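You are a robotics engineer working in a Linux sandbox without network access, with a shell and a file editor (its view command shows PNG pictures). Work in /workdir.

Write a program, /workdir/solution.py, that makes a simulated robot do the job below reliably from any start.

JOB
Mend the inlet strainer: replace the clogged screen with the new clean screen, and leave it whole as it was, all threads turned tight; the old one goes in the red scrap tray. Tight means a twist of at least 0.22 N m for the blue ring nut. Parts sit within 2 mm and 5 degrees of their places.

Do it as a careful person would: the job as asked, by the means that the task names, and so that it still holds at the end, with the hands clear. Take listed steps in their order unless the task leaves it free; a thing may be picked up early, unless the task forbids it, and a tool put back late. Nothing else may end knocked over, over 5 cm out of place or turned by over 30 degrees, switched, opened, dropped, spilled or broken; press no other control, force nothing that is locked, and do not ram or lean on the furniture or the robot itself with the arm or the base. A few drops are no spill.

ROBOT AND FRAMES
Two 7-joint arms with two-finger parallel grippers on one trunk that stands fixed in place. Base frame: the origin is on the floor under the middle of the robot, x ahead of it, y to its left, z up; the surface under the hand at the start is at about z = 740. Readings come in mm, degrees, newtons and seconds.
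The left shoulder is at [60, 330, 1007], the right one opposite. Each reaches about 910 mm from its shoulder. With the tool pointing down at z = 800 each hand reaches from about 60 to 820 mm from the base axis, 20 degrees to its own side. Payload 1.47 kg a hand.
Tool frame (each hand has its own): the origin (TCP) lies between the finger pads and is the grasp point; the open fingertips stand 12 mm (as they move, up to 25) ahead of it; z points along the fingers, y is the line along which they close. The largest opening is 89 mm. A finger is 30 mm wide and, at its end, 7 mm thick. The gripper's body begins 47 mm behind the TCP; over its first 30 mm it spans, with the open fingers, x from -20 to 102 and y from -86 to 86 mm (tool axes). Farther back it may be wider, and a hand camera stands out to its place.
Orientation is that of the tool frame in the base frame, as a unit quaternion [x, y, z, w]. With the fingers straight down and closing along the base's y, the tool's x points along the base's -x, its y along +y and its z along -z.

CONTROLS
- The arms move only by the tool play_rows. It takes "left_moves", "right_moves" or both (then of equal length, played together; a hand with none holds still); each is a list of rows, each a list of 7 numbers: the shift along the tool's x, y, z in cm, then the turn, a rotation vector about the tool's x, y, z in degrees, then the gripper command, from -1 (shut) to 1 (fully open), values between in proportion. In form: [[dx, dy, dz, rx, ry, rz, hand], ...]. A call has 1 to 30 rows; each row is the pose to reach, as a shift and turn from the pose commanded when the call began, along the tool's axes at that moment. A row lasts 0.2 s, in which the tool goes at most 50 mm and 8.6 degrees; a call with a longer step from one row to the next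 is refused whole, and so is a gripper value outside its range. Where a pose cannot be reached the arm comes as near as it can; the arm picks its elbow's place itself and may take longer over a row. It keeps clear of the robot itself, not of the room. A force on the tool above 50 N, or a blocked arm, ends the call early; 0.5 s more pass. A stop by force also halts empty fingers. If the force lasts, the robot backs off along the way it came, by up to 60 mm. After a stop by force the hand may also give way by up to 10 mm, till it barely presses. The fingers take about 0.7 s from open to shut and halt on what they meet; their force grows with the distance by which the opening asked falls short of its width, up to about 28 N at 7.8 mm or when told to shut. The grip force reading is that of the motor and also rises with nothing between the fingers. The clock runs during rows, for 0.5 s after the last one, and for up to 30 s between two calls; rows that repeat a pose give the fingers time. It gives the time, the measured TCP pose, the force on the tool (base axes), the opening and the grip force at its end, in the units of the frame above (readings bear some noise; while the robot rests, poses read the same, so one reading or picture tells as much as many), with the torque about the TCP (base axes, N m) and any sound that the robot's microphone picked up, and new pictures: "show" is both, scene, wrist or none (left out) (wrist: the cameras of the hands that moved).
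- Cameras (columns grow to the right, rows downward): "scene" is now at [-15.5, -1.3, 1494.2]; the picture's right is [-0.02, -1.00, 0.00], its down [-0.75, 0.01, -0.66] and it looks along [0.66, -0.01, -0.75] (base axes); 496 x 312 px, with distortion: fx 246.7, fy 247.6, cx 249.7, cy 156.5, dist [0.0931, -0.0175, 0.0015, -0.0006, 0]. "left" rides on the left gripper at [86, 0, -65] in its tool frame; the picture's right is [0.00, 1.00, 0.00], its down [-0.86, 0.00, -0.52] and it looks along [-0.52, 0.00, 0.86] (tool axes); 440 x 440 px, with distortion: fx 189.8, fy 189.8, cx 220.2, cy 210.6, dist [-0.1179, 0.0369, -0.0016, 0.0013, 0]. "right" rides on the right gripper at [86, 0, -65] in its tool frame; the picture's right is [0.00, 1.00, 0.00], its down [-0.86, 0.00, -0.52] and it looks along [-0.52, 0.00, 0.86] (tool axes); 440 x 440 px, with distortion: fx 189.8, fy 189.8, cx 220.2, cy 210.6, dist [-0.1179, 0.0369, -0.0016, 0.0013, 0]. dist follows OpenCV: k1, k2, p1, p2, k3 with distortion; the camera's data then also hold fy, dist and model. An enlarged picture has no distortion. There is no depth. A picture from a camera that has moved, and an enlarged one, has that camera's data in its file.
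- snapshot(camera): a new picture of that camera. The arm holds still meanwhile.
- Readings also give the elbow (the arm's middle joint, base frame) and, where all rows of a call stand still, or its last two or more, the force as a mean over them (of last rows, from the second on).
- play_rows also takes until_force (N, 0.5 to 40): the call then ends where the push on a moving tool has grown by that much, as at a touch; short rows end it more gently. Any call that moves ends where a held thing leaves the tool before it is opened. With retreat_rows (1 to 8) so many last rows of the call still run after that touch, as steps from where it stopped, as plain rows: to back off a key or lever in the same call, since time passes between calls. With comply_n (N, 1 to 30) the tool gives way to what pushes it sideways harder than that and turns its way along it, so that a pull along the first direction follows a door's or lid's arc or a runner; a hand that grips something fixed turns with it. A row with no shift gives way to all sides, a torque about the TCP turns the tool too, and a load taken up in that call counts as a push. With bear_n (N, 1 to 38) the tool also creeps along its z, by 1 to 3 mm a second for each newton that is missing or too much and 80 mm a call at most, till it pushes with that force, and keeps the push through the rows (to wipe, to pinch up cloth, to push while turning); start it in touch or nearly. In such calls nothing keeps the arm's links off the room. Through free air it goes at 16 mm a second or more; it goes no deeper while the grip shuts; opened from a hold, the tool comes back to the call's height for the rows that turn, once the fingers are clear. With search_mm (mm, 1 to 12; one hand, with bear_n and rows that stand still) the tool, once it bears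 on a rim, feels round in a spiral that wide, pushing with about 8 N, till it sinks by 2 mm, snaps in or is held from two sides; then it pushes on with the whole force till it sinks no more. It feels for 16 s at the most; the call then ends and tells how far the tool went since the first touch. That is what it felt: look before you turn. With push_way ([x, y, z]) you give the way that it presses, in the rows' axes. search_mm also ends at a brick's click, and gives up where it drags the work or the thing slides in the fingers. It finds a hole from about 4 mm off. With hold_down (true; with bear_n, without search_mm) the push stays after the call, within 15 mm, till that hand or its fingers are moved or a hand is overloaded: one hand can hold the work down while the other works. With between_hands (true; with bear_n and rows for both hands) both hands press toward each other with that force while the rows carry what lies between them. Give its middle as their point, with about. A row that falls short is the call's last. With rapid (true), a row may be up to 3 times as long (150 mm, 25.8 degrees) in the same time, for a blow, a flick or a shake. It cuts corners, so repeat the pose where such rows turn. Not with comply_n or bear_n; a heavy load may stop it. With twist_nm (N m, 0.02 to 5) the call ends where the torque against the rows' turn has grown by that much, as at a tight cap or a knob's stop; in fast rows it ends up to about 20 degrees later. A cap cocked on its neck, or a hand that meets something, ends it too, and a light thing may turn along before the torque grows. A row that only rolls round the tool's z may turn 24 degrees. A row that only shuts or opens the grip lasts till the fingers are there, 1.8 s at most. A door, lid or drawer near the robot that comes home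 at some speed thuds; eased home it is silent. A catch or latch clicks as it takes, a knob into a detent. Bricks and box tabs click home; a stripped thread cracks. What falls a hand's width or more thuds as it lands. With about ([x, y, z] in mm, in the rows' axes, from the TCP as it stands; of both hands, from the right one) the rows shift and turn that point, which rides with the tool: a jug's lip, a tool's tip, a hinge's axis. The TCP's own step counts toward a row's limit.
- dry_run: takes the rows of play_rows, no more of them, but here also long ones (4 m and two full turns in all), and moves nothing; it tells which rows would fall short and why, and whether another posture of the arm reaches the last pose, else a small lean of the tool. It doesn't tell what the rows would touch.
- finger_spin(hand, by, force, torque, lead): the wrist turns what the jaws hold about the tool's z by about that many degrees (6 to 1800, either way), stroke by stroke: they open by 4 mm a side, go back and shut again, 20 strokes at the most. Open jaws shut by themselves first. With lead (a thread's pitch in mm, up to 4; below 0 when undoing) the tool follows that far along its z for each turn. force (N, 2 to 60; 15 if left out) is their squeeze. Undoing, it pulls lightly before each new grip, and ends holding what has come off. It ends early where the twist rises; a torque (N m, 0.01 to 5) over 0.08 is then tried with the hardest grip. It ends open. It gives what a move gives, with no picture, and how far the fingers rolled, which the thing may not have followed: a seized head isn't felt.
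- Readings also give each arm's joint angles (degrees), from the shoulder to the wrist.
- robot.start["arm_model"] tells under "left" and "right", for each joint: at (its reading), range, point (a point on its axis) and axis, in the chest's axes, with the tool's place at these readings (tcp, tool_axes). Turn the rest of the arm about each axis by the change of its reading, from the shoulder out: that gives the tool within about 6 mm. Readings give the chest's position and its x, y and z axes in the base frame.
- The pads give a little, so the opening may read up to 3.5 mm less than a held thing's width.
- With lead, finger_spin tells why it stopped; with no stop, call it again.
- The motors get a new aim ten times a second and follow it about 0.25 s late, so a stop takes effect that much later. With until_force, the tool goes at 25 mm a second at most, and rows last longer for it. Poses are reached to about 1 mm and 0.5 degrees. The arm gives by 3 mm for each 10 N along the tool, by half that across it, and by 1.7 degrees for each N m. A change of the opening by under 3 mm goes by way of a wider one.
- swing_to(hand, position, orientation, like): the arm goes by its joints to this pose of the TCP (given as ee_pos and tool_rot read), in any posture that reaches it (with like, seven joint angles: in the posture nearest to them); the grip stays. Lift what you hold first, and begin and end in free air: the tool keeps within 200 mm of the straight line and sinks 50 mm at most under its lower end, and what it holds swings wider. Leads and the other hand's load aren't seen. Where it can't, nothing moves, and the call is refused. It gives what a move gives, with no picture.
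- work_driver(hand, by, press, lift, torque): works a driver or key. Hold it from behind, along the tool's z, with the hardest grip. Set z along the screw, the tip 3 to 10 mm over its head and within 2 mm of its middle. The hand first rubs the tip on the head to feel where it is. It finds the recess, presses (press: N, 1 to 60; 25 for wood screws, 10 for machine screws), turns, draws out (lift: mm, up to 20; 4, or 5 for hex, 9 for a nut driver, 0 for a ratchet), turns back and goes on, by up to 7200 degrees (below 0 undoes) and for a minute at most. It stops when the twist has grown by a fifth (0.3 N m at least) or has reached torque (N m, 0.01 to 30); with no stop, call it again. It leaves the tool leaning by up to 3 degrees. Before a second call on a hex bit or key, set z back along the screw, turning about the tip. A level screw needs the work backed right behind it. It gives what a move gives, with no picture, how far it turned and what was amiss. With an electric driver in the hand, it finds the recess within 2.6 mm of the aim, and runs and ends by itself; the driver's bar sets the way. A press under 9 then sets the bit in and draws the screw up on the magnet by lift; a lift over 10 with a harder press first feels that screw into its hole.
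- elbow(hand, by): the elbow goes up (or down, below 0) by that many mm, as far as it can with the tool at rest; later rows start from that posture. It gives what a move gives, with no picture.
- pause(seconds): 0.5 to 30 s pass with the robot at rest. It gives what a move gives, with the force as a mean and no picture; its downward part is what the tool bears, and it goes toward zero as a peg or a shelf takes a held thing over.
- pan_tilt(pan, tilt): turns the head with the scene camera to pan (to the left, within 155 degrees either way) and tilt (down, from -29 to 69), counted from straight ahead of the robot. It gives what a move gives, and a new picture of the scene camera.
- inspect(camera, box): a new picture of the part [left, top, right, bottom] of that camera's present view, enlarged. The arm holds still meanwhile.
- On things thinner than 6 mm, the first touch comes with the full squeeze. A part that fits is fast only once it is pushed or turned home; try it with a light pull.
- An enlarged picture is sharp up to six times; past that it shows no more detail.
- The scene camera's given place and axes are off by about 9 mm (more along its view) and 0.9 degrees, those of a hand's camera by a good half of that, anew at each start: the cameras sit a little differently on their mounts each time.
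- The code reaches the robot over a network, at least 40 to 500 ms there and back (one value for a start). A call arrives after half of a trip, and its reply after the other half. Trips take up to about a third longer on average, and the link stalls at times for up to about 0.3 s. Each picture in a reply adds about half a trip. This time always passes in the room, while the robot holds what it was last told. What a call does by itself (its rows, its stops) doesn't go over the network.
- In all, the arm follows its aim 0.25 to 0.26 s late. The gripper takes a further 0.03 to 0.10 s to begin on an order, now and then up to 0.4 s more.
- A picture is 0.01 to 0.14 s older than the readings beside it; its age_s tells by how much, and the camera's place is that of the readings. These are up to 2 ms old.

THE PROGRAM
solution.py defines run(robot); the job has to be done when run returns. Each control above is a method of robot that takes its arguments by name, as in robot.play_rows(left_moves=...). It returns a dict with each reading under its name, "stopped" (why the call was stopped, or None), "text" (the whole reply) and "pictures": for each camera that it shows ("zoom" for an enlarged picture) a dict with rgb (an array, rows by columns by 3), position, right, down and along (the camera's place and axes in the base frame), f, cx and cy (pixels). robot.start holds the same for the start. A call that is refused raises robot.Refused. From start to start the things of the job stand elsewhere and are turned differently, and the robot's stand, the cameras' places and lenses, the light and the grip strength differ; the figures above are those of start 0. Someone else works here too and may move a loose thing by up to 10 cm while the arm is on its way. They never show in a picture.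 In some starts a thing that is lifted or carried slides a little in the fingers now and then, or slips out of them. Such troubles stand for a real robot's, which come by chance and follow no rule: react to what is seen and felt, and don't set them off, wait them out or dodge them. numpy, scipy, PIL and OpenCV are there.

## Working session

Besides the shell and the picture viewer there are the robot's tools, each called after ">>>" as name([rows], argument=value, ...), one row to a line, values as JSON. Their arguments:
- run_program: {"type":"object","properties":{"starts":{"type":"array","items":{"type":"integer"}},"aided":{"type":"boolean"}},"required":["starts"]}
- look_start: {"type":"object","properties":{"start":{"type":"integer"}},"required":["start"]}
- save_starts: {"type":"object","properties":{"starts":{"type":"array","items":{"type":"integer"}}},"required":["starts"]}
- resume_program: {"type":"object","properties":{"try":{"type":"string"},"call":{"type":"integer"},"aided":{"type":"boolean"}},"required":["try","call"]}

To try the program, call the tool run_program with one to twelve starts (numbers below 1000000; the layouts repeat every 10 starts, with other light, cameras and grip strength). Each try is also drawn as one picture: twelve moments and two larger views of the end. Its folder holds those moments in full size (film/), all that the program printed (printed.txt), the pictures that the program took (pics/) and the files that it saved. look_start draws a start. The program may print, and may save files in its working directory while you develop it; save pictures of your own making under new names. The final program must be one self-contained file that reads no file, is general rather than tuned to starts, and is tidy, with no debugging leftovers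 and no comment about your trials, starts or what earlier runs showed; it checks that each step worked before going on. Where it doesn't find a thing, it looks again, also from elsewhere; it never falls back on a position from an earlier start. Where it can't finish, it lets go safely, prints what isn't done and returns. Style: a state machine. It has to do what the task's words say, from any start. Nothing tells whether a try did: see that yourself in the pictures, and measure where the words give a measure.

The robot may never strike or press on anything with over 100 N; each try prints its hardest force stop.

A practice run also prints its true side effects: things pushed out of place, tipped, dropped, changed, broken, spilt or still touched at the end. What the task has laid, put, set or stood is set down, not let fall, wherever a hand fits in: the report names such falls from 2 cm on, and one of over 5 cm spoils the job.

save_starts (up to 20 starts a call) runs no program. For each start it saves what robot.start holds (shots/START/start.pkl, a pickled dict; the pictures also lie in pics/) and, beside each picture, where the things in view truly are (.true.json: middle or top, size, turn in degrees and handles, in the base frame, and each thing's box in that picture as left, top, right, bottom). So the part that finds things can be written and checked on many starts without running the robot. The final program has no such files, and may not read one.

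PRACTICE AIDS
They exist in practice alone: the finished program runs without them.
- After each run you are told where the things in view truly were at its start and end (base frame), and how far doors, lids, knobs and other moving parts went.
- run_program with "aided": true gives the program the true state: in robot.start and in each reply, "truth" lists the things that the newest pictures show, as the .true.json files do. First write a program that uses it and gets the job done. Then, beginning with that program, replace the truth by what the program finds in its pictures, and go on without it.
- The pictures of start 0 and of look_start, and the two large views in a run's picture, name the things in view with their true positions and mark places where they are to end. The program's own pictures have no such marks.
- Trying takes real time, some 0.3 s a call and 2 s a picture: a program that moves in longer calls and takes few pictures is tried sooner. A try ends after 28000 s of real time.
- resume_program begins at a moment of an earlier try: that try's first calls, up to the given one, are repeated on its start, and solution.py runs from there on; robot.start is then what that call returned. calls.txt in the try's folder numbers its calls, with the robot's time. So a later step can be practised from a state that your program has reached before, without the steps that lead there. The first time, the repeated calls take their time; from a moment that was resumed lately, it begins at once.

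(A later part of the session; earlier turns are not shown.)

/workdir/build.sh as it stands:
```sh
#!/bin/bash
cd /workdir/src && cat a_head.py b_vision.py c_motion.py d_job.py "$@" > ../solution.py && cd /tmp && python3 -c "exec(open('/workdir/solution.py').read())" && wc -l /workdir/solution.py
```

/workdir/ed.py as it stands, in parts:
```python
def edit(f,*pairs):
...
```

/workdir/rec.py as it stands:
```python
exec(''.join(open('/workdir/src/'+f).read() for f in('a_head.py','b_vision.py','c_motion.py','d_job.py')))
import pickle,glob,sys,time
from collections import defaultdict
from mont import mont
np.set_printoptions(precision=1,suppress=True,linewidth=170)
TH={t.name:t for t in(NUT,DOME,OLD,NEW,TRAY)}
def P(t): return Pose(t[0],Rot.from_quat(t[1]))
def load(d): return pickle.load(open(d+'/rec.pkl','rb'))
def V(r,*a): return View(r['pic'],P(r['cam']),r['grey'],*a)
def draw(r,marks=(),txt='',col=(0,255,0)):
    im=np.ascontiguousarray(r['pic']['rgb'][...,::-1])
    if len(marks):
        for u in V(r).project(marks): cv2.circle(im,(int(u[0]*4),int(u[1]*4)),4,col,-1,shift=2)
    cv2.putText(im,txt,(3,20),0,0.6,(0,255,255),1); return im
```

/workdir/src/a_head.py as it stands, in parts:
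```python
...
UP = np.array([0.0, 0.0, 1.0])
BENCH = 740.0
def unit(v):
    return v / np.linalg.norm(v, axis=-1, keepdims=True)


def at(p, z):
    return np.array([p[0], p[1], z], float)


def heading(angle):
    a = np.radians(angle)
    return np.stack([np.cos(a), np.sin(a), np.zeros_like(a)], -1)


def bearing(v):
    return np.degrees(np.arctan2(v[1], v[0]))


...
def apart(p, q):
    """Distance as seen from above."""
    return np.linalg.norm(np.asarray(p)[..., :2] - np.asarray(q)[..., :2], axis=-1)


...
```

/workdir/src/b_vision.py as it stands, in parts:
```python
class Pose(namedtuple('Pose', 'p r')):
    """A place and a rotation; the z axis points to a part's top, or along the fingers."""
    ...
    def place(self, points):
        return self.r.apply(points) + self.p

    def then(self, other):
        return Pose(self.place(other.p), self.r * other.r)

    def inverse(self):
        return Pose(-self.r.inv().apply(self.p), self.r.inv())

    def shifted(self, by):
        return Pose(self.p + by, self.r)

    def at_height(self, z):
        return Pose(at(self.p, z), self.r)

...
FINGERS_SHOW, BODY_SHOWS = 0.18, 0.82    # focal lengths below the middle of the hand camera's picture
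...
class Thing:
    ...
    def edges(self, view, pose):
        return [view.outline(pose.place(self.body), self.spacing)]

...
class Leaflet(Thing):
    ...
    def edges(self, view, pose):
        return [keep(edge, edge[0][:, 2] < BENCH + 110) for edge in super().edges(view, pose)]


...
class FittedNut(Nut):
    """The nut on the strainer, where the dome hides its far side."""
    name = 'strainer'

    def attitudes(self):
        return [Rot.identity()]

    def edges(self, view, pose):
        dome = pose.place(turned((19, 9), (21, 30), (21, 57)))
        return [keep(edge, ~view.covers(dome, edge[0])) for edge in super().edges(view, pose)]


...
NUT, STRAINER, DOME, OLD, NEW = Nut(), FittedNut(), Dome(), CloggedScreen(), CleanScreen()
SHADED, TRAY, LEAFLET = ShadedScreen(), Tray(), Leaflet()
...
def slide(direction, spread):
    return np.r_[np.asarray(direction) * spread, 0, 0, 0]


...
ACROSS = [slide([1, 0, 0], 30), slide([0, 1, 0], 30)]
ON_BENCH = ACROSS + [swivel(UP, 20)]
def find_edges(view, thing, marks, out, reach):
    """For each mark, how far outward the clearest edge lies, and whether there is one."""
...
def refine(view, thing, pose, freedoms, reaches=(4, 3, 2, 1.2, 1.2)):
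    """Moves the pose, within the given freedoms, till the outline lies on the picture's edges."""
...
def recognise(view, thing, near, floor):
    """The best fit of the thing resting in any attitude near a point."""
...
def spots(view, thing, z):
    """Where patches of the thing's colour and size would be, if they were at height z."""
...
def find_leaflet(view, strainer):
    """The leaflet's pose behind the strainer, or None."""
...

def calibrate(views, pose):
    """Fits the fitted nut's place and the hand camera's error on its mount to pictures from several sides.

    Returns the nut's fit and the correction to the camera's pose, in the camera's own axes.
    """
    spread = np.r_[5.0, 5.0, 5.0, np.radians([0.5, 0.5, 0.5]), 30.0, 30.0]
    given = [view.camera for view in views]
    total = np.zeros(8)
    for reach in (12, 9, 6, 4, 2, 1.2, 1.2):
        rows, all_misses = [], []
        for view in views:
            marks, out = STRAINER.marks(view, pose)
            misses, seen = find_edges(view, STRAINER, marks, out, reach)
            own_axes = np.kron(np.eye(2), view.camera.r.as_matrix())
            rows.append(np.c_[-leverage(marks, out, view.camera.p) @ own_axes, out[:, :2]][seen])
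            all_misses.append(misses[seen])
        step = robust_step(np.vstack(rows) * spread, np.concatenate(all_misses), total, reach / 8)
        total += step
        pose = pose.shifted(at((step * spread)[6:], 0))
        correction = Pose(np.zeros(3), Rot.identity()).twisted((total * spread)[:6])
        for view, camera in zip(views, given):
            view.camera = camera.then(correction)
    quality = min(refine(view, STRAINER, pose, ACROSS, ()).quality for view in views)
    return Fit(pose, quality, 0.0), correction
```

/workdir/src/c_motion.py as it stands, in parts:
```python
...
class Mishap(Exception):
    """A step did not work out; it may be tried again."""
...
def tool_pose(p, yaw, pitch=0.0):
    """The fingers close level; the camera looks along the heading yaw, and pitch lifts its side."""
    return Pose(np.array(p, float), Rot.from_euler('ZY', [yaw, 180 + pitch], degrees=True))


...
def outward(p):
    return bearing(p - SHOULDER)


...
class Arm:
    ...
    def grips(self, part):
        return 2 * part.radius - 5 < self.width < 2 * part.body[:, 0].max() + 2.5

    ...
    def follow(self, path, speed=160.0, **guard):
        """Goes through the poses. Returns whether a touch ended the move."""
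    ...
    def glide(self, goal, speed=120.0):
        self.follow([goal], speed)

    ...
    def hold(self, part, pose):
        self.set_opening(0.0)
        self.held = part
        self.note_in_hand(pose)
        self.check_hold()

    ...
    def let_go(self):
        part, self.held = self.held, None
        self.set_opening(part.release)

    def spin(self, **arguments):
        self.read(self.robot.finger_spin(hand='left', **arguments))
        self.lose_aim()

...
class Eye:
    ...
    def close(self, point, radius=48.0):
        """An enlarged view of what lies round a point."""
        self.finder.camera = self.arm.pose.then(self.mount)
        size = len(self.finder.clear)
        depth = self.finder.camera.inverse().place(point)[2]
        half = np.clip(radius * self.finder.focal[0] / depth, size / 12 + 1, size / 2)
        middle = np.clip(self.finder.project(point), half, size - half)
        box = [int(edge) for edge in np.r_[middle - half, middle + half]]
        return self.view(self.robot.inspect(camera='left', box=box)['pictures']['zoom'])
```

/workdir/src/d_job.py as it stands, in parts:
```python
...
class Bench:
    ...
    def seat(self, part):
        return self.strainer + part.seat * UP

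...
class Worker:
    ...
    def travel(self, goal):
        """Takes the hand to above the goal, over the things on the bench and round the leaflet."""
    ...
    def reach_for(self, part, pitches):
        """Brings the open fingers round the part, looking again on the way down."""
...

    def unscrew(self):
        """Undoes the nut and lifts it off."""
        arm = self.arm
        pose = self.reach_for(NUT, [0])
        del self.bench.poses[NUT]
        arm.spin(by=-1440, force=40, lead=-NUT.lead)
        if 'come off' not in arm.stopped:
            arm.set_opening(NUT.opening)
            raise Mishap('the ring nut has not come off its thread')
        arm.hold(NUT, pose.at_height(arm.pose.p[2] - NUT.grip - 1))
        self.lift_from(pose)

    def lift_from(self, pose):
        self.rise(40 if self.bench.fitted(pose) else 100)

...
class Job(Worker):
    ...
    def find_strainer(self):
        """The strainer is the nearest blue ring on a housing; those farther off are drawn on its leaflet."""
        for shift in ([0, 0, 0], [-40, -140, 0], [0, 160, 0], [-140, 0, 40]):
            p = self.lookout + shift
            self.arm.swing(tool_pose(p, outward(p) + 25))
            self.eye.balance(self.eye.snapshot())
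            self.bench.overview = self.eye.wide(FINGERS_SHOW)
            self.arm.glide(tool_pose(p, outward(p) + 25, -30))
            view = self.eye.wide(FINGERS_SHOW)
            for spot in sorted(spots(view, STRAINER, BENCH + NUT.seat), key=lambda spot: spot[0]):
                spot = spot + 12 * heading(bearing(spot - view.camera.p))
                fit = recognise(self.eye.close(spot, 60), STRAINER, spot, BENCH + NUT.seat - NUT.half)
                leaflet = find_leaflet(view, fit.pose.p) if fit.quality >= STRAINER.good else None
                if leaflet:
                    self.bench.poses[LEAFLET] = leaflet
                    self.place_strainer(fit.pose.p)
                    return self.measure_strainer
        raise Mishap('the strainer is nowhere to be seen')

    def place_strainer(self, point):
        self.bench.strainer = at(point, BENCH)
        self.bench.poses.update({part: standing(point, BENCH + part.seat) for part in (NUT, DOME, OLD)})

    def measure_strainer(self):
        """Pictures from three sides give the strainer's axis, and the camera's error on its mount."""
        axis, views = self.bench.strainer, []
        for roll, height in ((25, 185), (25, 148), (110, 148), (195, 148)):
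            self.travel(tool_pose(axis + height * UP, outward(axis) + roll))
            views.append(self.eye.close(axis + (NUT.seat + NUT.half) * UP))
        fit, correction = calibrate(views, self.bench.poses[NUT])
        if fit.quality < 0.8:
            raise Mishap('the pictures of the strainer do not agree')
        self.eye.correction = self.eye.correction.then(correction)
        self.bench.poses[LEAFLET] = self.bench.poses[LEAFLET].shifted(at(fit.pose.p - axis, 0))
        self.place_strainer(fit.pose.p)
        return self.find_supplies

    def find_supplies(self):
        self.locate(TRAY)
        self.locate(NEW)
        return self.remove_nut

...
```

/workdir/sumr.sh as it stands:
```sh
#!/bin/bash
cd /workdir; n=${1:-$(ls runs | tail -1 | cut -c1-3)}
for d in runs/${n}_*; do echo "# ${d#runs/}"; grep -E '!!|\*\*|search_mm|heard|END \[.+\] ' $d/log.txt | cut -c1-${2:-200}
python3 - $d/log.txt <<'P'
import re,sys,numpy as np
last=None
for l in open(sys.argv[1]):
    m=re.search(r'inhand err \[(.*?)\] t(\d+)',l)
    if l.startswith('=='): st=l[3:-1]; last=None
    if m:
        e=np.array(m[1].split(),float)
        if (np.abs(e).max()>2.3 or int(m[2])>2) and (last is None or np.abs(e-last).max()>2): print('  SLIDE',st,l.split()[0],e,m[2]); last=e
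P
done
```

>>> resume_program(try="038_start206", call=30, aided=true)

```text
start 206: the program ran to its end; ended at 117 s after 9 calls; force stops 0; side effects: st ring is still touched; picture: runs/039_start206/film.png
truly, at the start (base frame, mm): clean screen middle [588.0, -63.0, 765.0], turned -2.0 degrees; clear strainer dome middle [700.0, 110.0, 815.0], turned -90.0 degrees; blue ring nut middle [700.0, 110.0, 787.0], turned -90.0 degrees; clogged screen middle [700.0, 110.0, 811.0], turned -90.0 degrees; red scrap tray top [754.0, -84.0, 744.0], turned -102.0 degrees
truly, at the end (base frame, mm): clean screen middle [588.0, -63.0, 765.0], turned -2.0 degrees; clear strainer dome middle [700.0, 110.0, 815.0], turned -91.0 degrees; blue ring nut middle [700.0, 109.0, 801.0], turned 74.0 degrees; clogged screen middle [700.0, 110.0, 811.0], turned -90.0 degrees; red scrap tray top [754.0, -84.0, 744.0], turned -102.0 degrees; red scrap tray middle [754.0, -84.0, 757.0], turned -102.0 degrees; strainer leaflet middle [1001.0, 185.0, 873.0], turned -93.0 degrees
[698.7 109.  809.6] -23.5 88.8 [0.7, 0.0, -0.3] [-0.03, 0.0, 0.0] [([700.0, 110.0, 793.0], 74.0, 0)] None
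[699.3 110.4 810.3] -23.4 57.9 [3.0, 1.8, -0.6] [-0.04, -0.07, -0.04] [([700.0, 110.0, 793.0], 74.0, 0)] None
[699.3 110.4 810.3] -23.4 57.9 [3.7, 0.6, -2.0] [-0.03, -0.1, -0.03] [([700.0, 110.0, 793.0], 74.0, 0)] None
[698.9 110.  812. ] -23.4 57.9 [2.1, 0.8, -0.7] [-0.01, -0.06, 0.01] [([700.0, 110.0, 795.0], 74.0, 0)] None
[698.5 109.8 813.5] -23.4 57.9 [2.9, 0.9, -1.0] [0.0, -0.05, 0.03] [([699.0, 110.0, 796.0], 74.0, 0)] None
[698.2 109.  816.5] -23.4 57.9 [0.3, -0.1, 0.6] [0.01, -0.01, 0.02] [([699.0, 109.0, 799.0], 74.0, 0)] None
[699.  109.3 818.3] -23.4 57.9 [-0.2, 1.0, -0.8] [0.0, -0.01, 0.01] [([700.0, 109.0, 801.0], 74.0, 0)] None
```

```bash
cd /workdir && cat ed.py | head -20; python3 - <<'P'
from ed import edit
edit('d_job.py',
("    def unscrew(self):","    def lift_from(self, pose):"),
'''    def pulls_free(self, pose):
        """Grips the nut and pulls lightly; lets go again if its thread still holds it."""
        arm = self.arm
        arm.hold(NUT, pose)
        start = arm.aim
        if arm.follow([start.shifted(7 * UP)], 10, until_force=8):
            arm.glide(start, 10)
            arm.let_go()
        return arm.held is NUT

    def unscrew(self):
        """Undoes the nut, unless it is loose already, and lifts it off."""
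        arm, loose = self.arm, BENCH + NUT.seat + NUT.thread
        pose = self.reach_for(NUT, [0])
        del self.bench.poses[NUT]
        if pose.p[2] < loose - 1.5 or not self.pulls_free(pose):
            arm.spin(by=-1440, force=40, lead=-NUT.lead)
            height = arm.pose.p[2] - NUT.grip - 1
            if not self.pulls_free(pose.at_height(height if arm.grips(NUT) else min(height, loose))):
                raise Mishap('the ring nut has not come off its thread')
        self.lift_from(pose)

''',
("    def measure_strainer(self):","    def find_supplies(self):"),
'''    def measure_strainer(self):
        """Pictures from three sides give the strainer's axis, and the camera's error on its mount."""
        axis, views, sightings = self.bench.strainer, [], []
        for roll, height in ((25, 185), (25, 148), (110, 148), (195, 148)):
            self.travel(tool_pose(axis + height * UP, outward(axis) + roll))
            sightings.append(self.spy_strainer(self.bench.seat(NUT)).pose)
            views.append(self.eye.close(sightings[-1].place(NUT.half * UP)))
        fit, correction = calibrate(views, sightings)
        if fit.quality >= STRAINER.good:
            self.eye.correction = self.eye.correction.then(correction)
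            self.bench.poses[LEAFLET] = self.bench.poses[LEAFLET].shifted(at(fit.pose.p - axis, 0))
            self.place_strainer(fit.pose.p)
        if fit.quality < 0.8:
            raise Mishap('the pictures of the strainer do not agree')
        return self.find_supplies

''',
'''                fit = recognise(self.eye.close(spot, 60), STRAINER, spot, BENCH + NUT.seat - NUT.half)
''','''                fit = self.spy_strainer(spot)
''',
'''    def place_strainer(self, point):''',
'''    def spy_strainer(self, near):
        return recognise(self.eye.close(near, 80), STRAINER, near, BENCH + NUT.seat - NUT.half)

    def place_strainer(self, point):''')
edit('b_vision.py',
'''    name = 'strainer'
''','''    name, scatter = 'strainer', 42.0
''',
'''def calibrate(views, pose):
    """Fits the fitted nut's place and the hand camera's error on its mount to pictures from several sides.

''','''def calibrate(views, sightings):
    """Fits the fitted nut's place and the hand camera's error on its mount to pictures from several sides.

    It goes first by where the nut seems to be in each picture, and then by the edges.
''',
'''    total = np.zeros(8)
    for reach in (12, 9, 6, 4, 2, 1.2, 1.2):
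        rows, all_misses = [], []
        for view in views:
            marks, out = STRAINER.marks(view, pose)
            misses, seen = find_edges(view, STRAINER, marks, out, reach)
''','''    rays = [unit(camera.inverse().place(sighting.p)) for camera, sighting in zip(given, sightings)]
    pose, total = sightings[0], np.zeros(8)
    for stage, reach in enumerate((12, 6, 9, 6, 4, 2, 1.2, 1.2)):
        rows, all_misses = [], []
        for view, ray in zip(views, rays):
            marks, out = STRAINER.marks(view, pose)
            if stage < 2:
                seems = view.camera.place(ray * np.linalg.norm(pose.p - view.camera.p))
                misses, seen = out @ (seems - pose.p), slice(None)
            else:
                misses, seen = find_edges(view, STRAINER, marks, out, reach)
''')
edit('c_motion.py',"self.finder.camera = self.arm.pose.then(self.mount)\n","self.finder.camera = self.arm.pose.then(self.mount).then(self.correction)\n")
P
cat > t_c3.py <<'P'
from rec import *
import re
rng=np.random.default_rng(0)
out=[]
for d in sorted(glob.glob('runs/03[18]_*')):
    R=load(d)
    zs=[r for r in R if 'dist' not in r['pic'] or not np.any(r['pic'].get('dist'))]
    rs=zs[1:5]; tr=rs[0]['truth']['ring nut'][0]
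    for k in range(4):
        e=Pose(rng.normal(size=3)*[7,7,10]*(k>0),Rot.from_rotvec(rng.normal(size=3)*0.4*(k>0),degrees=True))
        views=[V(r) for r in rs]
        for v in views: v.camera=v.camera.then(e)
        near=tr+at(rng.normal(size=2)*6,0)
        S=[recognise(v,STRAINER,near,778) for v in views]
        fit,c=calibrate(views,[s.pose for s in S])
        out.append((apart(fit.pose.p,tr),fit.quality,min(s.quality for s in S),np.linalg.norm(c.p)))
        if out[-1][0]>0.7 or fit.quality<0.9: print(d,k,fit.pose.p-tr,fit.quality,c.p,[round(s.quality,2) for s in S])
o=np.array(out); print(len(o),o.mean(0).round(2).tolist(),o.max(0).round(2).tolist(),o.min(0).round(2).tolist())
P
python3 t_c3.py
```

```text
def edit(f,*pairs):
    p='/workdir/src/'+f; s=open(p).read()
    for a,b in zip(pairs[::2],pairs[1::2]):
        if isinstance(a,tuple):
            i=s.index(a[0]); j=s.index(a[1],i); s=s[:i]+b+s[j:]
        else:
            assert s.count(a)==1,(s.count(a),a); s=s.replace(a,b)
    open(p,'w').write(s)
runs/031_start106 0 [-0.  -0.2  0. ] 0.8918918918918919 [-2.6  0.6 11.3] [np.float64(0.74), np.float64(0.61), np.float64(0.55), np.float64(0.49)]
runs/031_start106 1 [ 0.  -0.1  0. ] 0.8918918918918919 [ 1.3  5.  27.3] [np.float64(0.39), np.float64(0.38), np.float64(0.4), np.float64(0.27)]
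runs/031_start106 2 [-0.  -0.3  0. ] 0.8928571428571429 [ 1.2 -8.8 10.1] [np.float64(0.56), np.float64(0.44), np.float64(0.42), np.float64(0.4)]
runs/031_start106 3 [ 0.  -0.1  0. ] 0.8849557522123894 [-3.5  5.  19.9] [np.float64(0.53), np.float64(0.47), np.float64(0.49), np.float64(0.3)]
runs/031_start109 0 [-0.1 -0.3  0. ] 0.8771929824561403 [-8.4  3.5  8. ] [np.float64(0.83), np.float64(0.81), np.float64(0.76), np.float64(0.76)]
runs/031_start109 1 [-0.1 -0.2  0. ] 0.8771929824561403 [-6.7  1.7 20.6] [np.float64(0.45), np.float64(0.42), np.float64(0.43), np.float64(0.41)]
runs/031_start109 2 [-0.1 -0.3  0. ] 0.8771929824561403 [-10.    3.5   9.4] [np.float64(0.8), np.float64(0.72), np.float64(0.67), np.float64(0.7)]
runs/031_start109 3 [-0.1 -0.3  0. ] 0.8782608695652174 [-16.6  10.7  -2.2] [np.float64(0.77), np.float64(0.72), np.float64(0.77), np.float64(0.75)]
runs/038_start201 0 [-0.1 -0.2  0. ] 0.6788990825688074 [ 1.   6.9 12.5] [np.float64(0.8), np.float64(0.76), np.float64(0.71), np.float64(0.39)]
runs/038_start201 1 [-0.1 -0.2  0. ] 0.6759259259259259 [-14.4   9.2  23.7] [np.float64(0.45), np.float64(0.38), np.float64(0.43), np.float64(0.32)]
runs/038_start201 2 [-0.1 -0.5  0. ] 0.6727272727272727 [-4.4  3.4 14.1] [np.float64(0.6), np.float64(0.52), np.float64(0.56), np.float64(0.37)]
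runs/038_start201 3 [-0.1 -0.3  0. ] 0.6818181818181818 [-3.9 -0.2  4.8] [np.float64(1.0), np.float64(0.99), np.float64(0.96), np.float64(0.59)]
runs/038_start207 0 [-0.   0.1  0. ] 0.8761061946902655 [5.6 5.9 4.4] [np.float64(1.0), np.float64(1.0), np.float64(1.0), np.float64(0.87)]
runs/038_start207 1 [-0.   0.2  0. ] 0.8761061946902655 [21.8 14.3 -0.2] [np.float64(0.73), np.float64(0.66), np.float64(0.73), np.float64(0.6)]
runs/038_start207 2 [0.  0.1 0. ] 0.8738738738738738 [10.8 17.5  4.2] [np.float64(0.94), np.float64(0.86), np.float64(0.86), np.float64(0.7)]
runs/038_start207 3 [-0.   0.1  0. ] 0.875 [-3.3  3.4 -0.9] [np.float64(1.0), np.float64(0.98), np.float64(0.96), np.float64(0.86)]
96 [0.26, 0.96, 0.73, 12.73] [0.68, 1.0, 1.0, 29.38] [0.06, 0.67, 0.27, 3.04]
```

```bash
cd /workdir && cat > t_c4.py <<'P'
from rec import *
import re
out=defaultdict(list)
for d in sorted(glob.glob('runs/038_*')):
    R=load(d); tr=R[3]['truth']['ring nut'][0]
    L=[re.findall(r'\[(.*?)\]',l) for l in open(d+'/log.txt') if l.startswith('  strainer') and 'leaf' not in l]
    c=np.array(L[0][1].split(),float) if L else np.array([1,6.9,12.5])
    for e in [(0,0,0),(0,0,15),(0,0,-15),(0,10,20),(0,-10,-20),(12,0,0)]:
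        E=Pose(c+e,Rot.identity())
        w=V(R[1],FINGERS_SHOW); z=V(R[2]); w.camera=w.camera.then(E); z.camera=z.camera.then(E)
        spot=sorted(spots(w,STRAINER,787),key=lambda s:s[0])[0]
        spot=spot+12*heading(bearing(spot-w.camera.p))
        f=recognise(z,STRAINER,spot,778)
        lf=find_leaflet(w,f.pose.p)
        out[e].append((f.quality,apart(f.pose.p,tr),refine(w,LEAFLET,lf,ON_BENCH,()).quality if lf else 0))
for e,o in out.items(): o=np.array(o); print(e,o.min(0).round(2).tolist(),o.max(0).round(2).tolist())
P
python3 t_c4.py
```

```text
(0, 0, 0) [0.99, 1.68, 0.74] [1.0, 5.72, 1.0]
(0, 0, 15) [0.52, 1.02, 0.73] [0.88, 9.62, 1.0]
(0, 0, -15) [0.65, 1.55, 0.74] [1.0, 10.82, 0.84]
(0, 10, 20) [0.89, 15.73, 0.74] [1.0, 25.56, 1.0]
(0, -10, -20) [0.98, 17.11, 0.74] [1.0, 26.96, 1.0]
(12, 0, 0) [0.98, 9.92, 0.72] [1.0, 14.9, 1.0]
```

```bash
cd /workdir && python3 - <<'P'
from ed import edit
edit('d_job.py',
'''        return recognise(self.eye.close(near, 80), STRAINER, near, BENCH + NUT.seat - NUT.half)
''','''        """The nut's fit near that point; its height is left free, as the camera is not yet calibrated."""
        view = self.eye.close(near, 80)
        rough = recognise(view, STRAINER, near, BENCH + NUT.seat - NUT.half)
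        return refine(view, STRAINER, rough.pose, ACROSS + [slide(UP, 10)], (6, 4, 3, 2, 1.2))
''')
edit('b_vision.py',
'''    rays = [unit(camera.inverse().place(sighting.p)) for camera, sighting in zip(given, sightings)]
    pose, total = sightings[0], np.zeros(8)
''','''    offsets = [camera.inverse().place(sighting.p) for camera, sighting in zip(given, sightings)]
    pose, total = sightings[0].at_height(BENCH + NUT.seat), np.zeros(8)
''',
"for view, ray in zip(views, rays):","for view, offset in zip(views, offsets):",
'''                seems = view.camera.place(ray * np.linalg.norm(pose.p - view.camera.p))
                misses, seen = out @ (seems - pose.p), slice(None)
''','''                misses, seen = out @ (view.camera.place(offset) - pose.p), slice(None)
''')
P
sed -i 's/S=\[recognise(v,STRAINER,near,778) for v in views\]/S=[refine(v,STRAINER,recognise(v,STRAINER,near,778).pose,ACROSS+[slide(UP,10)],(6,4,3,2,1.2)) for v in views]/; s/fit.quality<0.9/fit.quality<0.6/' t_c3.py
sed -i 's/f=recognise(z,STRAINER,spot,778)/f=refine(z,STRAINER,recognise(z,STRAINER,spot,778).pose,ACROSS+[slide(UP,10)],(6,4,3,2,1.2))/' t_c4.py
python3 t_c3.py; python3 t_c4.py; ./build.sh z_dev.py
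```

```text
96 [0.26, 0.96, 0.96, 12.73] [0.68, 1.0, 1.0, 29.38] [0.06, 0.67, 0.68, 3.04]
(0, 0, 0) [0.99, 0.51, 0.74] [1.0, 3.01, 1.0]
(0, 0, 15) [0.99, 11.46, 0.74] [1.0, 15.2, 0.99]
(0, 0, -15) [0.99, 11.06, 0.74] [1.0, 14.7, 0.84]
(0, 10, 20) [0.99, 20.73, 0.76] [1.0, 24.43, 1.0]
(0, -10, -20) [0.98, 20.26, 0.74] [1.0, 23.99, 1.0]
(12, 0, 0) [0.99, 9.89, 0.74] [1.0, 14.9, 1.0]
1447 /workdir/solution.py
```

>>> run_program(starts=[201,206], aided=true)

```text
start 201: the program ran to its end; ended at 338 s after 168 calls; force stops 0; side effects: none; picture: runs/040_start201/film.png
truly, at the start (base frame, mm): clean screen middle [561.0, 27.0, 765.0], turned 38.0 degrees; clear strainer dome middle [600.0, 110.0, 815.0], turned -90.0 degrees; blue ring nut middle [600.0, 110.0, 787.0], turned -90.0 degrees; clogged screen middle [600.0, 110.0, 811.0], turned -90.0 degrees; red scrap tray top [760.0, -83.0, 744.0], turned -72.0 degrees; red scrap tray middle [760.0, -83.0, 757.0], turned -72.0 degrees
truly, at the end (base frame, mm): clean screen middle [600.0, 109.0, 811.0], turned 47.0 degrees; clear strainer dome middle [600.0, 110.0, 815.0], turned -92.0 degrees; blue ring nut middle [600.0, 110.0, 787.0], turned 94.0 degrees; clogged screen middle [760.0, -83.0, 769.0], turned 172.0 degrees; red scrap tray top [760.0, -83.0, 744.0], turned -72.0 degrees; strainer leaflet middle [798.0, 235.0, 873.0], turned -100.0 degrees; red scrap tray middle [760.0, -83.0, 757.0], turned -72.0 degrees

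start 206: the program ran to its end; ended at 354 s after 166 calls; force stops 0; side effects: none; picture: runs/040_start206/film.png
truly, at the start (base frame, mm): clean screen middle [588.0, -63.0, 765.0], turned -2.0 degrees; clear strainer dome middle [700.0, 110.0, 815.0], turned -90.0 degrees; blue ring nut middle [700.0, 110.0, 787.0], turned -90.0 degrees; clogged screen middle [700.0, 110.0, 811.0], turned -90.0 degrees; red scrap tray top [754.0, -84.0, 744.0], turned -102.0 degrees
truly, at the end (base frame, mm): clean screen middle [700.0, 110.0, 811.0], turned 16.0 degrees; clear strainer dome middle [700.0, 110.0, 815.0], turned -70.0 degrees; blue ring nut middle [700.0, 110.0, 787.0], turned 57.0 degrees; clogged screen middle [755.0, -84.0, 769.0], turned 167.0 degrees; red scrap tray top [755.0, -84.0, 744.0], turned -102.0 degrees; red scrap tray middle [755.0, -84.0, 757.0], turned -102.0 degrees
```

```bash
cd /workdir && ./sumr.sh "" 130; for s in 201 206; do grep "  strainer" runs/040_start$s/log.txt; grep -A4 "come off" runs/040_start$s/log.txt | cut -c1-170; done
```

```text
# 040_start201
  ** ADOPT dome [0.8 0.  3.2] 1.0 err [ 0.1 -0.2 -0.3]
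  ** ADOPT ring nut [ 0.4  0.  -2. ] 0.0 err [-0.2 -0.6 -0.4]
  SLIDE remove_dome 63 [ 0.9 -0.2  2.9] 2
  SLIDE fit_nut 146 [-0.3  0.2 -2.4] 0
# 040_start206
  ** PECKS clean screen 2 True gap 0.2
  strainer [585.  109.3 740. ] [1.0] leaf [690.8 250.5 740. ] [  0.    0.  -10.6]
  strainer [600.  109.7 740. ] [ 2.2  5.6 12.4]
   38 finge 98.4 [599.9 109.5 813.7] y-46 p0.0 J139 f [ 0.2 -0.1 -0.2] w 58.1  it has come off its thread and is still held ['fingers rolled: -851.0', 'strokes: 6']
   39 play_ 99.3 [599.9 109.5 813.7] y-46 p0.0 J139 f [-0.3 -0.2 -0.6] w 58.1   
   40 play_ until_force 101.1 [600.  109.6 821.5] y-46 p0.0 J139 f [-0.1  0.2  0. ] w 58.1 inhand err [-0.2  0.2 -1. ] t0  
   41 play_ 104.5 [599.8 110.  904.3] y-46 p0.0 J142 f [-0.3 -0.3  0.2] w 58.1 inhand err [-0.6  0.1 -1.2] t0  
   43 play_ 107.3 [440.6 109.3 904.2] y-55 p0.2 J156 f [ 0.4 -0.4  0.1] w 58.1 inhand err [-1.   0.2 -1.3] t0  
  strainer [698.5 105.9 740. ] [1.0] leaf [910.5 181.8 740. ] [ 0.   0.  -2.6]
  strainer [700.  110.2 740. ] [-0.6  5.7  1. ]
```

```bash
cd /workdir && grep -m1 -A3 "finge" runs/040_start206/log.txt | cut -c1-170
```

```text
   34 finge 105.6 [699.2 110.2 811.2] y-24 p-0.3 J162 f [-0.1 -0.4 -0.1] w 72.4   ['fingers rolled: -881.0', 'strokes: 7']
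   35 play_ 107.2 [699.2 110.4 811.3] y-24 p-0.3 J162 f [-1.  -0.2  0.6] w 58.0   
   36 play_ until_force 109.1 [698.4 110.4 819.1] y-24 p-0.3 J162 f [-0.1 -0.7 -0.3] w 58.0 inhand err [-0.6 -0.2 -0.2] t0  
   37 play_ 112.5 [699.3 110.8 905.3] y-24 p-0.3 J164 f [ 0.4 -1.  -0.6] w 58.0 inhand err [-0.9 -0.5  0. ] t0  
```

>>> run_program(starts=[220,221,222,223,224,225,226,227,228,229,234,236], aided=true)

```text
start 220: the program ran to its end; ended at 409 s after 180 calls; force stops 0; side effects: none; picture: runs/041_start220/film.png
truly, at the start (base frame, mm): clean screen middle [562.0, 168.0, 765.0], turned -14.0 degrees; clear strainer dome middle [650.0, 160.0, 815.0], turned -90.0 degrees; blue ring nut middle [650.0, 160.0, 787.0], turned -90.0 degrees; clogged screen middle [650.0, 160.0, 811.0], turned -90.0 degrees; red scrap tray top [724.0, -39.0, 744.0], turned -103.0 degrees
truly, at the end (base frame, mm): clean screen middle [650.0, 159.0, 811.0], turned -12.0 degrees; clear strainer dome middle [650.0, 159.0, 815.0], turned -142.0 degrees; blue ring nut middle [650.0, 160.0, 787.0], turned 55.0 degrees; clogged screen middle [725.0, -40.0, 769.0], turned 137.0 degrees; red scrap tray top [724.0, -39.0, 744.0], turned -103.0 degrees; red scrap tray middle [724.0, -39.0, 757.0], turned -103.0 degrees

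start 221: the program ran to its end; ended at 337 s after 168 calls; force stops 0; side effects: none; picture: runs/041_start221/film.png
truly, at the start (base frame, mm): clean screen middle [561.0, 27.0, 765.0], turned 38.0 degrees; clear strainer dome middle [600.0, 110.0, 815.0], turned -90.0 degrees; blue ring nut middle [600.0, 110.0, 787.0], turned -90.0 degrees; clogged screen middle [600.0, 110.0, 811.0], turned -90.0 degrees; red scrap tray top [760.0, -83.0, 744.0], turned -72.0 degrees
truly, at the end (base frame, mm): clean screen middle [600.0, 109.0, 811.0], turned 47.0 degrees; clear strainer dome middle [600.0, 110.0, 815.0], turned -92.0 degrees; blue ring nut middle [600.0, 110.0, 787.0], turned 36.0 degrees; clogged screen middle [760.0, -82.0, 769.0], turned 162.0 degrees; red scrap tray top [760.0, -83.0, 744.0], turned -72.0 degrees; strainer leaflet middle [798.0, 235.0, 873.0], turned -100.0 degrees; red scrap tray middle [760.0, -83.0, 757.0], turned -72.0 degrees

start 222: the program ran to its end; ended at 410 s after 164 calls; force stops 0; side effects: none; picture: runs/041_start222/film.png
truly, at the start (base frame, mm): clean screen middle [681.0, 241.0, 765.0], turned 104.0 degrees; clear strainer dome middle [600.0, 160.0, 815.0], turned -90.0 degrees; blue ring nut middle [600.0, 160.0, 787.0], turned -90.0 degrees; clogged screen middle [600.0, 160.0, 811.0], turned -90.0 degrees; red scrap tray top [557.0, -11.0, 744.0], turned -109.0 degrees; red scrap tray middle [557.0, -11.0, 757.0], turned -109.0 degrees; nozzle cap middle [520.0, 690.0, 751.0], turned -30.0 degrees; nozzle cap middle [595.0, 690.0, 751.0], turned 0.0 degrees; hose stem middle [680.0, 687.0, 750.0], turned 143.0 degrees
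truly, at the end (base frame, mm): clean screen middle [600.0, 159.0, 811.0], turned 95.0 degrees; clear strainer dome middle [600.0, 160.0, 815.0], turned -90.0 degrees; blue ring nut middle [600.0, 160.0, 787.0], turned 75.0 degrees; clogged screen middle [555.0, -12.0, 769.0], turned -127.0 degrees; red scrap tray top [557.0, -11.0, 744.0], turned -109.0 degrees; red scrap tray middle [557.0, -11.0, 757.0], turned -109.0 degrees; strainer leaflet middle [887.0, 111.0, 873.0], turned -97.0 degrees

start 223: the program ran to its end; ended at 382 s after 164 calls; force stops 0; side effects: none; picture: runs/041_start223/film.png
truly, at the start (base frame, mm): clean screen middle [533.0, 154.0, 765.0], turned -9.0 degrees; clear strainer dome middle [650.0, 110.0, 815.0], turned -90.0 degrees; blue ring nut middle [650.0, 110.0, 787.0], turned -90.0 degrees; clogged screen middle [650.0, 110.0, 811.0], turned -90.0 degrees; red scrap tray top [612.0, -109.0, 744.0], turned -116.0 degrees; red scrap tray middle [612.0, -109.0, 757.0], turned -116.0 degrees; nozzle cap middle [570.0, 640.0, 751.0], turned -30.0 degrees
truly, at the end (base frame, mm): clean screen middle [651.0, 110.0, 811.0], turned -10.0 degrees; clear strainer dome middle [650.0, 110.0, 815.0], turned -90.0 degrees; blue ring nut middle [650.0, 110.0, 787.0], turned 58.0 degrees; clogged screen middle [612.0, -108.0, 769.0], turned -158.0 degrees; red scrap tray top [612.0, -109.0, 744.0], turned -116.0 degrees; red scrap tray middle [612.0, -109.0, 757.0], turned -116.0 degrees

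start 224: the program ran to its end; ended at 390 s after 171 calls; force stops 0; side effects: none; picture: runs/041_start224/film.png
truly, at the start (base frame, mm): clean screen middle [687.0, 61.0, 765.0], turned 70.0 degrees; clear strainer dome middle [700.0, 160.0, 815.0], turned -90.0 degrees; blue ring nut middle [700.0, 160.0, 787.0], turned -90.0 degrees; clogged screen middle [700.0, 160.0, 811.0], turned -90.0 degrees; red scrap tray top [697.0, -61.0, 744.0], turned 102.0 degrees
truly, at the end (base frame, mm): clean screen middle [700.0, 160.0, 811.0], turned 79.0 degrees; clear strainer dome middle [700.0, 160.0, 815.0], turned -89.0 degrees; blue ring nut middle [700.0, 160.0, 787.0], turned 45.0 degrees; clogged screen middle [697.0, -62.0, 769.0], turned -167.0 degrees; red scrap tray top [697.0, -61.0, 744.0], turned 102.0 degrees; red scrap tray middle [697.0, -61.0, 757.0], turned 102.0 degrees

start 225: the program ran to its end; ended at 493 s after 200 calls; force stops 0; side effects: none; picture: runs/041_start225/film.png
truly, at the start (base frame, mm): clean screen middle [664.0, 182.0, 765.0], turned -133.0 degrees; clear strainer dome middle [650.0, 110.0, 815.0], turned -90.0 degrees; blue ring nut middle [650.0, 110.0, 787.0], turned -90.0 degrees; clogged screen middle [650.0, 110.0, 811.0], turned -90.0 degrees; red scrap tray top [562.0, -34.0, 744.0], turned 161.0 degrees; red scrap tray middle [562.0, -34.0, 757.0], turned 161.0 degrees
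truly, at the end (base frame, mm): clean screen middle [650.0, 110.0, 811.0], turned -140.0 degrees; clear strainer dome middle [650.0, 110.0, 815.0], turned -21.0 degrees; blue ring nut middle [650.0, 110.0, 787.0], turned -7.0 degrees; clogged screen middle [561.0, -33.0, 769.0], turned -106.0 degrees; red scrap tray top [562.0, -34.0, 744.0], turned 161.0 degrees; red scrap tray middle [562.0, -34.0, 757.0], turned 161.0 degrees; strainer leaflet middle [860.0, 179.0, 873.0], turned -89.0 degrees

start 226: the program ran to its end; ended at 320 s after 164 calls; force stops 0; side effects: none; picture: runs/041_start226/film.png
truly, at the start (base frame, mm): clean screen middle [588.0, -63.0, 765.0], turned -2.0 degrees; clear strainer dome middle [700.0, 110.0, 815.0], turned -90.0 degrees; blue ring nut middle [700.0, 110.0, 787.0], turned -90.0 degrees; clogged screen middle [700.0, 110.0, 811.0], turned -90.0 degrees; red scrap tray top [754.0, -84.0, 744.0], turned -102.0 degrees
truly, at the end (base frame, mm): clean screen middle [700.0, 110.0, 811.0], turned 15.0 degrees; clear strainer dome middle [700.0, 110.0, 815.0], turned -90.0 degrees; blue ring nut middle [700.0, 110.0, 787.0], turned 72.0 degrees; clogged screen middle [754.0, -83.0, 769.0], turned -162.0 degrees; red scrap tray top [754.0, -84.0, 744.0], turned -102.0 degrees; red scrap tray middle [754.0, -84.0, 757.0], turned -102.0 degrees

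start 227: the program ran to its end; ended at 371 s after 196 calls; force stops 0; side effects: none; picture: runs/041_start227/film.png
truly, at the start (base frame, mm): clean screen middle [710.0, 42.0, 765.0], turned -64.0 degrees; clear strainer dome middle [600.0, 110.0, 815.0], turned -90.0 degrees; blue ring nut middle [600.0, 110.0, 787.0], turned -90.0 degrees; clogged screen middle [600.0, 110.0, 811.0], turned -90.0 degrees; red scrap tray top [461.0, -74.0, 744.0], turned -101.0 degrees; red scrap tray middle [461.0, -74.0, 757.0], turned -101.0 degrees
truly, at the end (base frame, mm): clean screen middle [600.0, 109.0, 811.0], turned -56.0 degrees; clear strainer dome middle [600.0, 109.0, 815.0], turned -90.0 degrees; blue ring nut middle [600.0, 110.0, 787.0], turned 70.0 degrees; clogged screen middle [460.0, -74.0, 769.0], turned -114.0 degrees; red scrap tray top [461.0, -74.0, 744.0], turned -101.0 degrees; red scrap tray middle [461.0, -74.0, 757.0], turned -101.0 degrees; strainer leaflet middle [896.0, 134.0, 873.0], turned -89.0 degrees

start 228: the program ran to its end; ended at 382 s after 164 calls; force stops 0; side effects: none; picture: runs/041_start228/film.png
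truly, at the start (base frame, mm): clean screen middle [614.0, 66.0, 765.0], turned -11.0 degrees; clear strainer dome middle [650.0, 160.0, 815.0], turned -90.0 degrees; blue ring nut middle [650.0, 160.0, 787.0], turned -90.0 degrees; clogged screen middle [650.0, 160.0, 811.0], turned -90.0 degrees; red scrap tray top [657.0, -71.0, 744.0], turned -105.0 degrees; red scrap tray middle [657.0, -71.0, 757.0], turned -105.0 degrees
truly, at the end (base frame, mm): clean screen middle [650.0, 160.0, 811.0], turned 3.0 degrees; clear strainer dome middle [649.0, 160.0, 815.0], turned -100.0 degrees; blue ring nut middle [650.0, 160.0, 787.0], turned 47.0 degrees; clogged screen middle [657.0, -71.0, 769.0], turned -178.0 degrees; red scrap tray top [657.0, -71.0, 744.0], turned -105.0 degrees; red scrap tray middle [657.0, -71.0, 757.0], turned -105.0 degrees

start 229: the program ran to its end; ended at 352 s after 169 calls; force stops 0; side effects: none; picture: runs/041_start229/film.png
truly, at the start (base frame, mm): clean screen middle [500.0, 177.0, 765.0], turned 19.0 degrees; clear strainer dome middle [600.0, 160.0, 815.0], turned -90.0 degrees; blue ring nut middle [600.0, 160.0, 787.0], turned -90.0 degrees; clogged screen middle [600.0, 160.0, 811.0], turned -90.0 degrees; red scrap tray top [492.0, -8.0, 744.0], turned -24.0 degrees; red scrap tray middle [492.0, -8.0, 757.0], turned -24.0 degrees
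truly, at the end (base frame, mm): clean screen middle [600.0, 160.0, 811.0], turned 21.0 degrees; clear strainer dome middle [600.0, 160.0, 815.0], turned -120.0 degrees; blue ring nut middle [600.0, 160.0, 787.0], turned 58.0 degrees; clogged screen middle [492.0, -7.0, 769.0], turned -110.0 degrees; red scrap tray top [492.0, -8.0, 744.0], turned -24.0 degrees; red scrap tray middle [492.0, -8.0, 757.0], turned -24.0 degrees; strainer leaflet middle [849.0, 294.0, 873.0], turned -84.0 degrees

start 234: the program ran to its end; ended at 368 s after 171 calls; force stops 0; side effects: none; picture: runs/041_start234/film.png
truly, at the start (base frame, mm): clean screen middle [687.0, 61.0, 765.0], turned 70.0 degrees; clear strainer dome middle [700.0, 160.0, 815.0], turned -90.0 degrees; blue ring nut middle [700.0, 160.0, 787.0], turned -90.0 degrees; clogged screen middle [700.0, 160.0, 811.0], turned -90.0 degrees; red scrap tray top [697.0, -61.0, 744.0], turned 102.0 degrees
truly, at the end (base frame, mm): clean screen middle [700.0, 159.0, 811.0], turned 78.0 degrees; clear strainer dome middle [700.0, 160.0, 815.0], turned -89.0 degrees; blue ring nut middle [700.0, 160.0, 787.0], turned 41.0 degrees; clogged screen middle [697.0, -61.0, 769.0], turned -174.0 degrees; red scrap tray top [697.0, -61.0, 744.0], turned 102.0 degrees; red scrap tray middle [697.0, -61.0, 757.0], turned 102.0 degrees

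start 236: the program ran to its end; ended at 379 s after 166 calls; force stops 0; side effects: none; picture: runs/041_start236/film.png
truly, at the start (base frame, mm): clean screen middle [588.0, -63.0, 765.0], turned -2.0 degrees; clear strainer dome middle [700.0, 110.0, 815.0], turned -90.0 degrees; blue ring nut middle [700.0, 110.0, 787.0], turned -90.0 degrees; clogged screen middle [700.0, 110.0, 811.0], turned -90.0 degrees; red scrap tray top [754.0, -84.0, 744.0], turned -102.0 degrees; red scrap tray middle [754.0, -84.0, 757.0], turned -102.0 degrees
truly, at the end (base frame, mm): clean screen middle [700.0, 110.0, 811.0], turned 16.0 degrees; clear strainer dome middle [700.0, 110.0, 815.0], turned -89.0 degrees; blue ring nut middle [700.0, 110.0, 787.0], turned 114.0 degrees; clogged screen middle [755.0, -85.0, 769.0], turned 178.0 degrees; red scrap tray top [755.0, -84.0, 744.0], turned -102.0 degrees; red scrap tray middle [755.0, -84.0, 757.0], turned -102.0 degrees
```

```bash
cd /workdir && ./sumr.sh "" 130 | grep -v SLIDE
```

```text
# 041_start220
  ** MOVED dome [510.  40. 769.] [459.  90. 769.] 0
!! MISHAP the dome is not where it should be
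  ** PECKS ring nut 3 True gap 0.1
# 041_start221
  ** ADOPT dome [0.9 0.  4.5] 1.6 err [-0.4  0.3 -0.2]
# 041_start222
# 041_start223
# 041_start224
  ** PECKS ring nut 2 True gap -0.3
# 041_start225
  ** ADOPT dome [0.2 0.  3.3] 1.2 err [ 0.4 -0.5  0.2]
!! MISHAP the ring nut is not tight on its seat
# 041_start226
  ** ADOPT dome [0.2 0.  2.1] 0.7 err [ 0.1 -0.2  0.3]
# 041_start227
  ** MOVED clean screen [710.  42. 765.] [722. -53. 765.] 0
!! MISHAP the clean screen is not where it should be
  ** PECKS clean screen 3 True gap -0.1
  ** PECKS dome 2 True gap 0.1
  ** PECKS ring nut 2 True gap 0.2
# 041_start228
  ** ADOPT clean screen [ 0.2 -0.  -3. ] 0.5 err [-0.9  0.2 -0.5]
# 041_start229
  ** PECKS ring nut 2 True gap 0.0
# 041_start234
  ** PECKS dome 2 True gap -0.0
  ** ADOPT ring nut [ 0.3 -0.  -4.7] 0.1 err [-0.6 -0.  -1. ]
# 041_start236
  ** PECKS dome 2 True gap -0.0
```

```bash
cd /workdir && sed -n '/== tighten/,$p' runs/041_start225/log.txt | grep -v "swing\|heldfit" | cut -c1-215 | grep -v "^ *[0-9]* play_ [0-9].* w 8[12]\.[0-9] *$"; grep -B6 -m1 "== tighten" runs/041_start225/log.txt | cut -c1-200
```

```text
== tighten
  spy ring nut [649.6 110.4 793.2] -> True [649.4 110.  792.7] 0 q 1.0 [0.28, 1.0] err [-0.6 -0.  -0.3]
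  spy ring nut [649.4 110.  792.7] -> True [649.2 110.2 793. ] 0 q 1.0 [0.34, 1.0] err [-0.8  0.2 -0. ]
   159 play_ until_force 285.2 [650.7 110.6 807.5] y-256 p-0.1 J-48 f [ 0.   0.9 -0.4] w 82.4   
   160 finge 344.0 [649.8 109.9 804.4] y-203 p-0.4 J-0 f [0.2 0.1 0.5] w 72.5  the twist at the wrist rose to the torque asked for ['fingers rolled: 714.0', 'strokes: 7']
  spy ring nut [649.9 110.1 787. ] -> True [649.7 110.5 788.8] 0 q 1.0 [0.28, 1.0] err [-0.3  0.5  1.8]
  spy ring nut [649.7 110.5 788.8] -> True [649.8 110.4 787.7] 0 q 1.0 [0.29, 1.0] err [-0.2  0.4  0.7]
  spy ring nut [649.8 110.4 787.7] -> True [649.4 109.5 787.9] 0 q 1.0 [0.27, 1.0] err [-0.6 -0.5  0.9]
   170 play_ until_force 354.3 [649.4 109.9 802.5] y-205 p-0.1 J-2 f [ 0.1  0.  -0.5] w 82.2   
   171 finge 405.4 [650.5 109.7 814.8] y-25 p-0.2 J162 f [ 0.2 -0.1 -1.1] w 57.9  it has come off its thread and is still held ['fingers rolled: -720.0', 'strokes: 5']
   172 play_ 406.2 [650.5 109.8 814.7] y-25 p-0.2 J162 f [-0.8 -0.4 -0.8] w 57.9   
   173 play_ until_force 408.1 [650.4 109.7 821.8] y-25 p-0.2 J162 f [-0.4  0.3  0.5] w 57.9 inhand err [-0.4  0.2 -0.6] t0  
   174 play_ 411.4 [650.7 110.3 903.2] y-25 p-0.2 J164 f [ 0.   0.3 -0.8] w 57.1 inhand err [-0.4 -0.5 -1.2] t0  
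   176 play_ 413.5 [650.7 109.2 903.5] y-45 p-0.1 J146 f [-0.4 -0.1  0.7] w 57.1 inhand err [-0.6 -0.6 -0.9] t0  
   179 play_ 416.2 [650.4 109.3 902.5] y-45 p-0.1 J146 f [0.8 0.1 0.4] w 57.1 inhand err [-0.8 -0.5 -0.9] t0  
   181 play_ 419.1 [650.1 109.4 877.1] y-45 p-0.1 J146 f [ 0.2 -0.3  0.2] w 57.1 inhand err [-0.4  0.4 -1.3] t0  
   182 play_ until_force 424.9 [650.3 109.9 808.5] y-45 p-0.1 J144 f [-0.4 -0.2  0.9] w 57.1 inhand err [-0.6 -0.1 -0.9] t0 stopped in row 25 (left hand): TOUCH;  
  peck ring nut 1 True gap -0.9
   183 play_ 426.0 [650.2 108.7 808.3] y-45 p-0.1 J144 f [-0.1 -0.3 -0.1] w 73.7   
   184 play_ 427.9 [650.1 108.9 887.6] y-45 p-0.1 J146 f [-0.7 -0.2  0.1] w 73.7   
  spy ring nut [649.9 110.1 793. ] -> True [649.9 110.1 792.4] 0 q 1.0 [0.17, 1.0] err [-0.1  0.1 -0.6]
!! MISHAP the ring nut is not tight on its seat
== recover
   186 pause 430.4 [650.1 108.8 887.3] y-45 p-0.1 J146 f [ 0.7  0.3 -0.7] w 73.7   
== tighten
  spy ring nut [649.9 110.1 792.4] -> True [650.  110.2 792.1] 0 q 1.0 [0.17, 1.0] err [-0.   0.2 -0.9]
  spy ring nut [650.  110.2 792.1] -> True [650.6 110.4 792.3] 0 q 1.0 [0.35, 1.0] err [ 0.6  0.4 -0.7]
   193 play_ until_force 437.2 [649.9 110.1 808.2] y-46 p-0.2 J144 f [-0.2 -0.4  0.2] w 81.6   
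   194 finge 486.4 [650.2 109.9 804.2] y-167 p0.0 J33 f [0.  0.5 0.7] w 71.6  the twist at the wrist rose to the torque asked for ['fingers rolled: 699.0', 'strokes: 6']
  spy ring nut [649.9 110.1 787. ] -> True [649.7 110.4 787.4] 0 q 1.0 [0.29, 1.0] err [-0.3  0.4  0.4]
== withdraw
END [] cpu 16
   148 play_ 269.1 [649.9 110.4 876.4] y-256 p-0.1 J-49 f [-0.4 -0.4 -0.7] w 58.0 inhand err [ 0.7 -0.  -0.4] t0  
   149 play_ until_force 274.9 [650.2 110.1 808.3] y-256 p-0.1 J-48 f [ 0.3  0.1 -0.6] w 58.0 inhand err [ 0.3  0.2 -0.5] t0 stopped in row 25 (left hand): TOUCH;  
  peck ring nut 1 True gap -0.5
   150 play_ 276.0 [649.  109.9 808.4] y-256 p-0.1 J-48 f [0.1 1.3 0.3] w 74.5   
   151 play_ 277.9 [649.7 109.2 886.8] y-256 p0.0 J-49 f [ 0.8  1.  -0.2] w 74.5   
  spy ring nut [649.9 110.1 793. ] -> True [649.6 110.4 793.2] 0 q 1.0 [0.29, 1.0] err [-0.4  0.4  0.2]
== tighten
```

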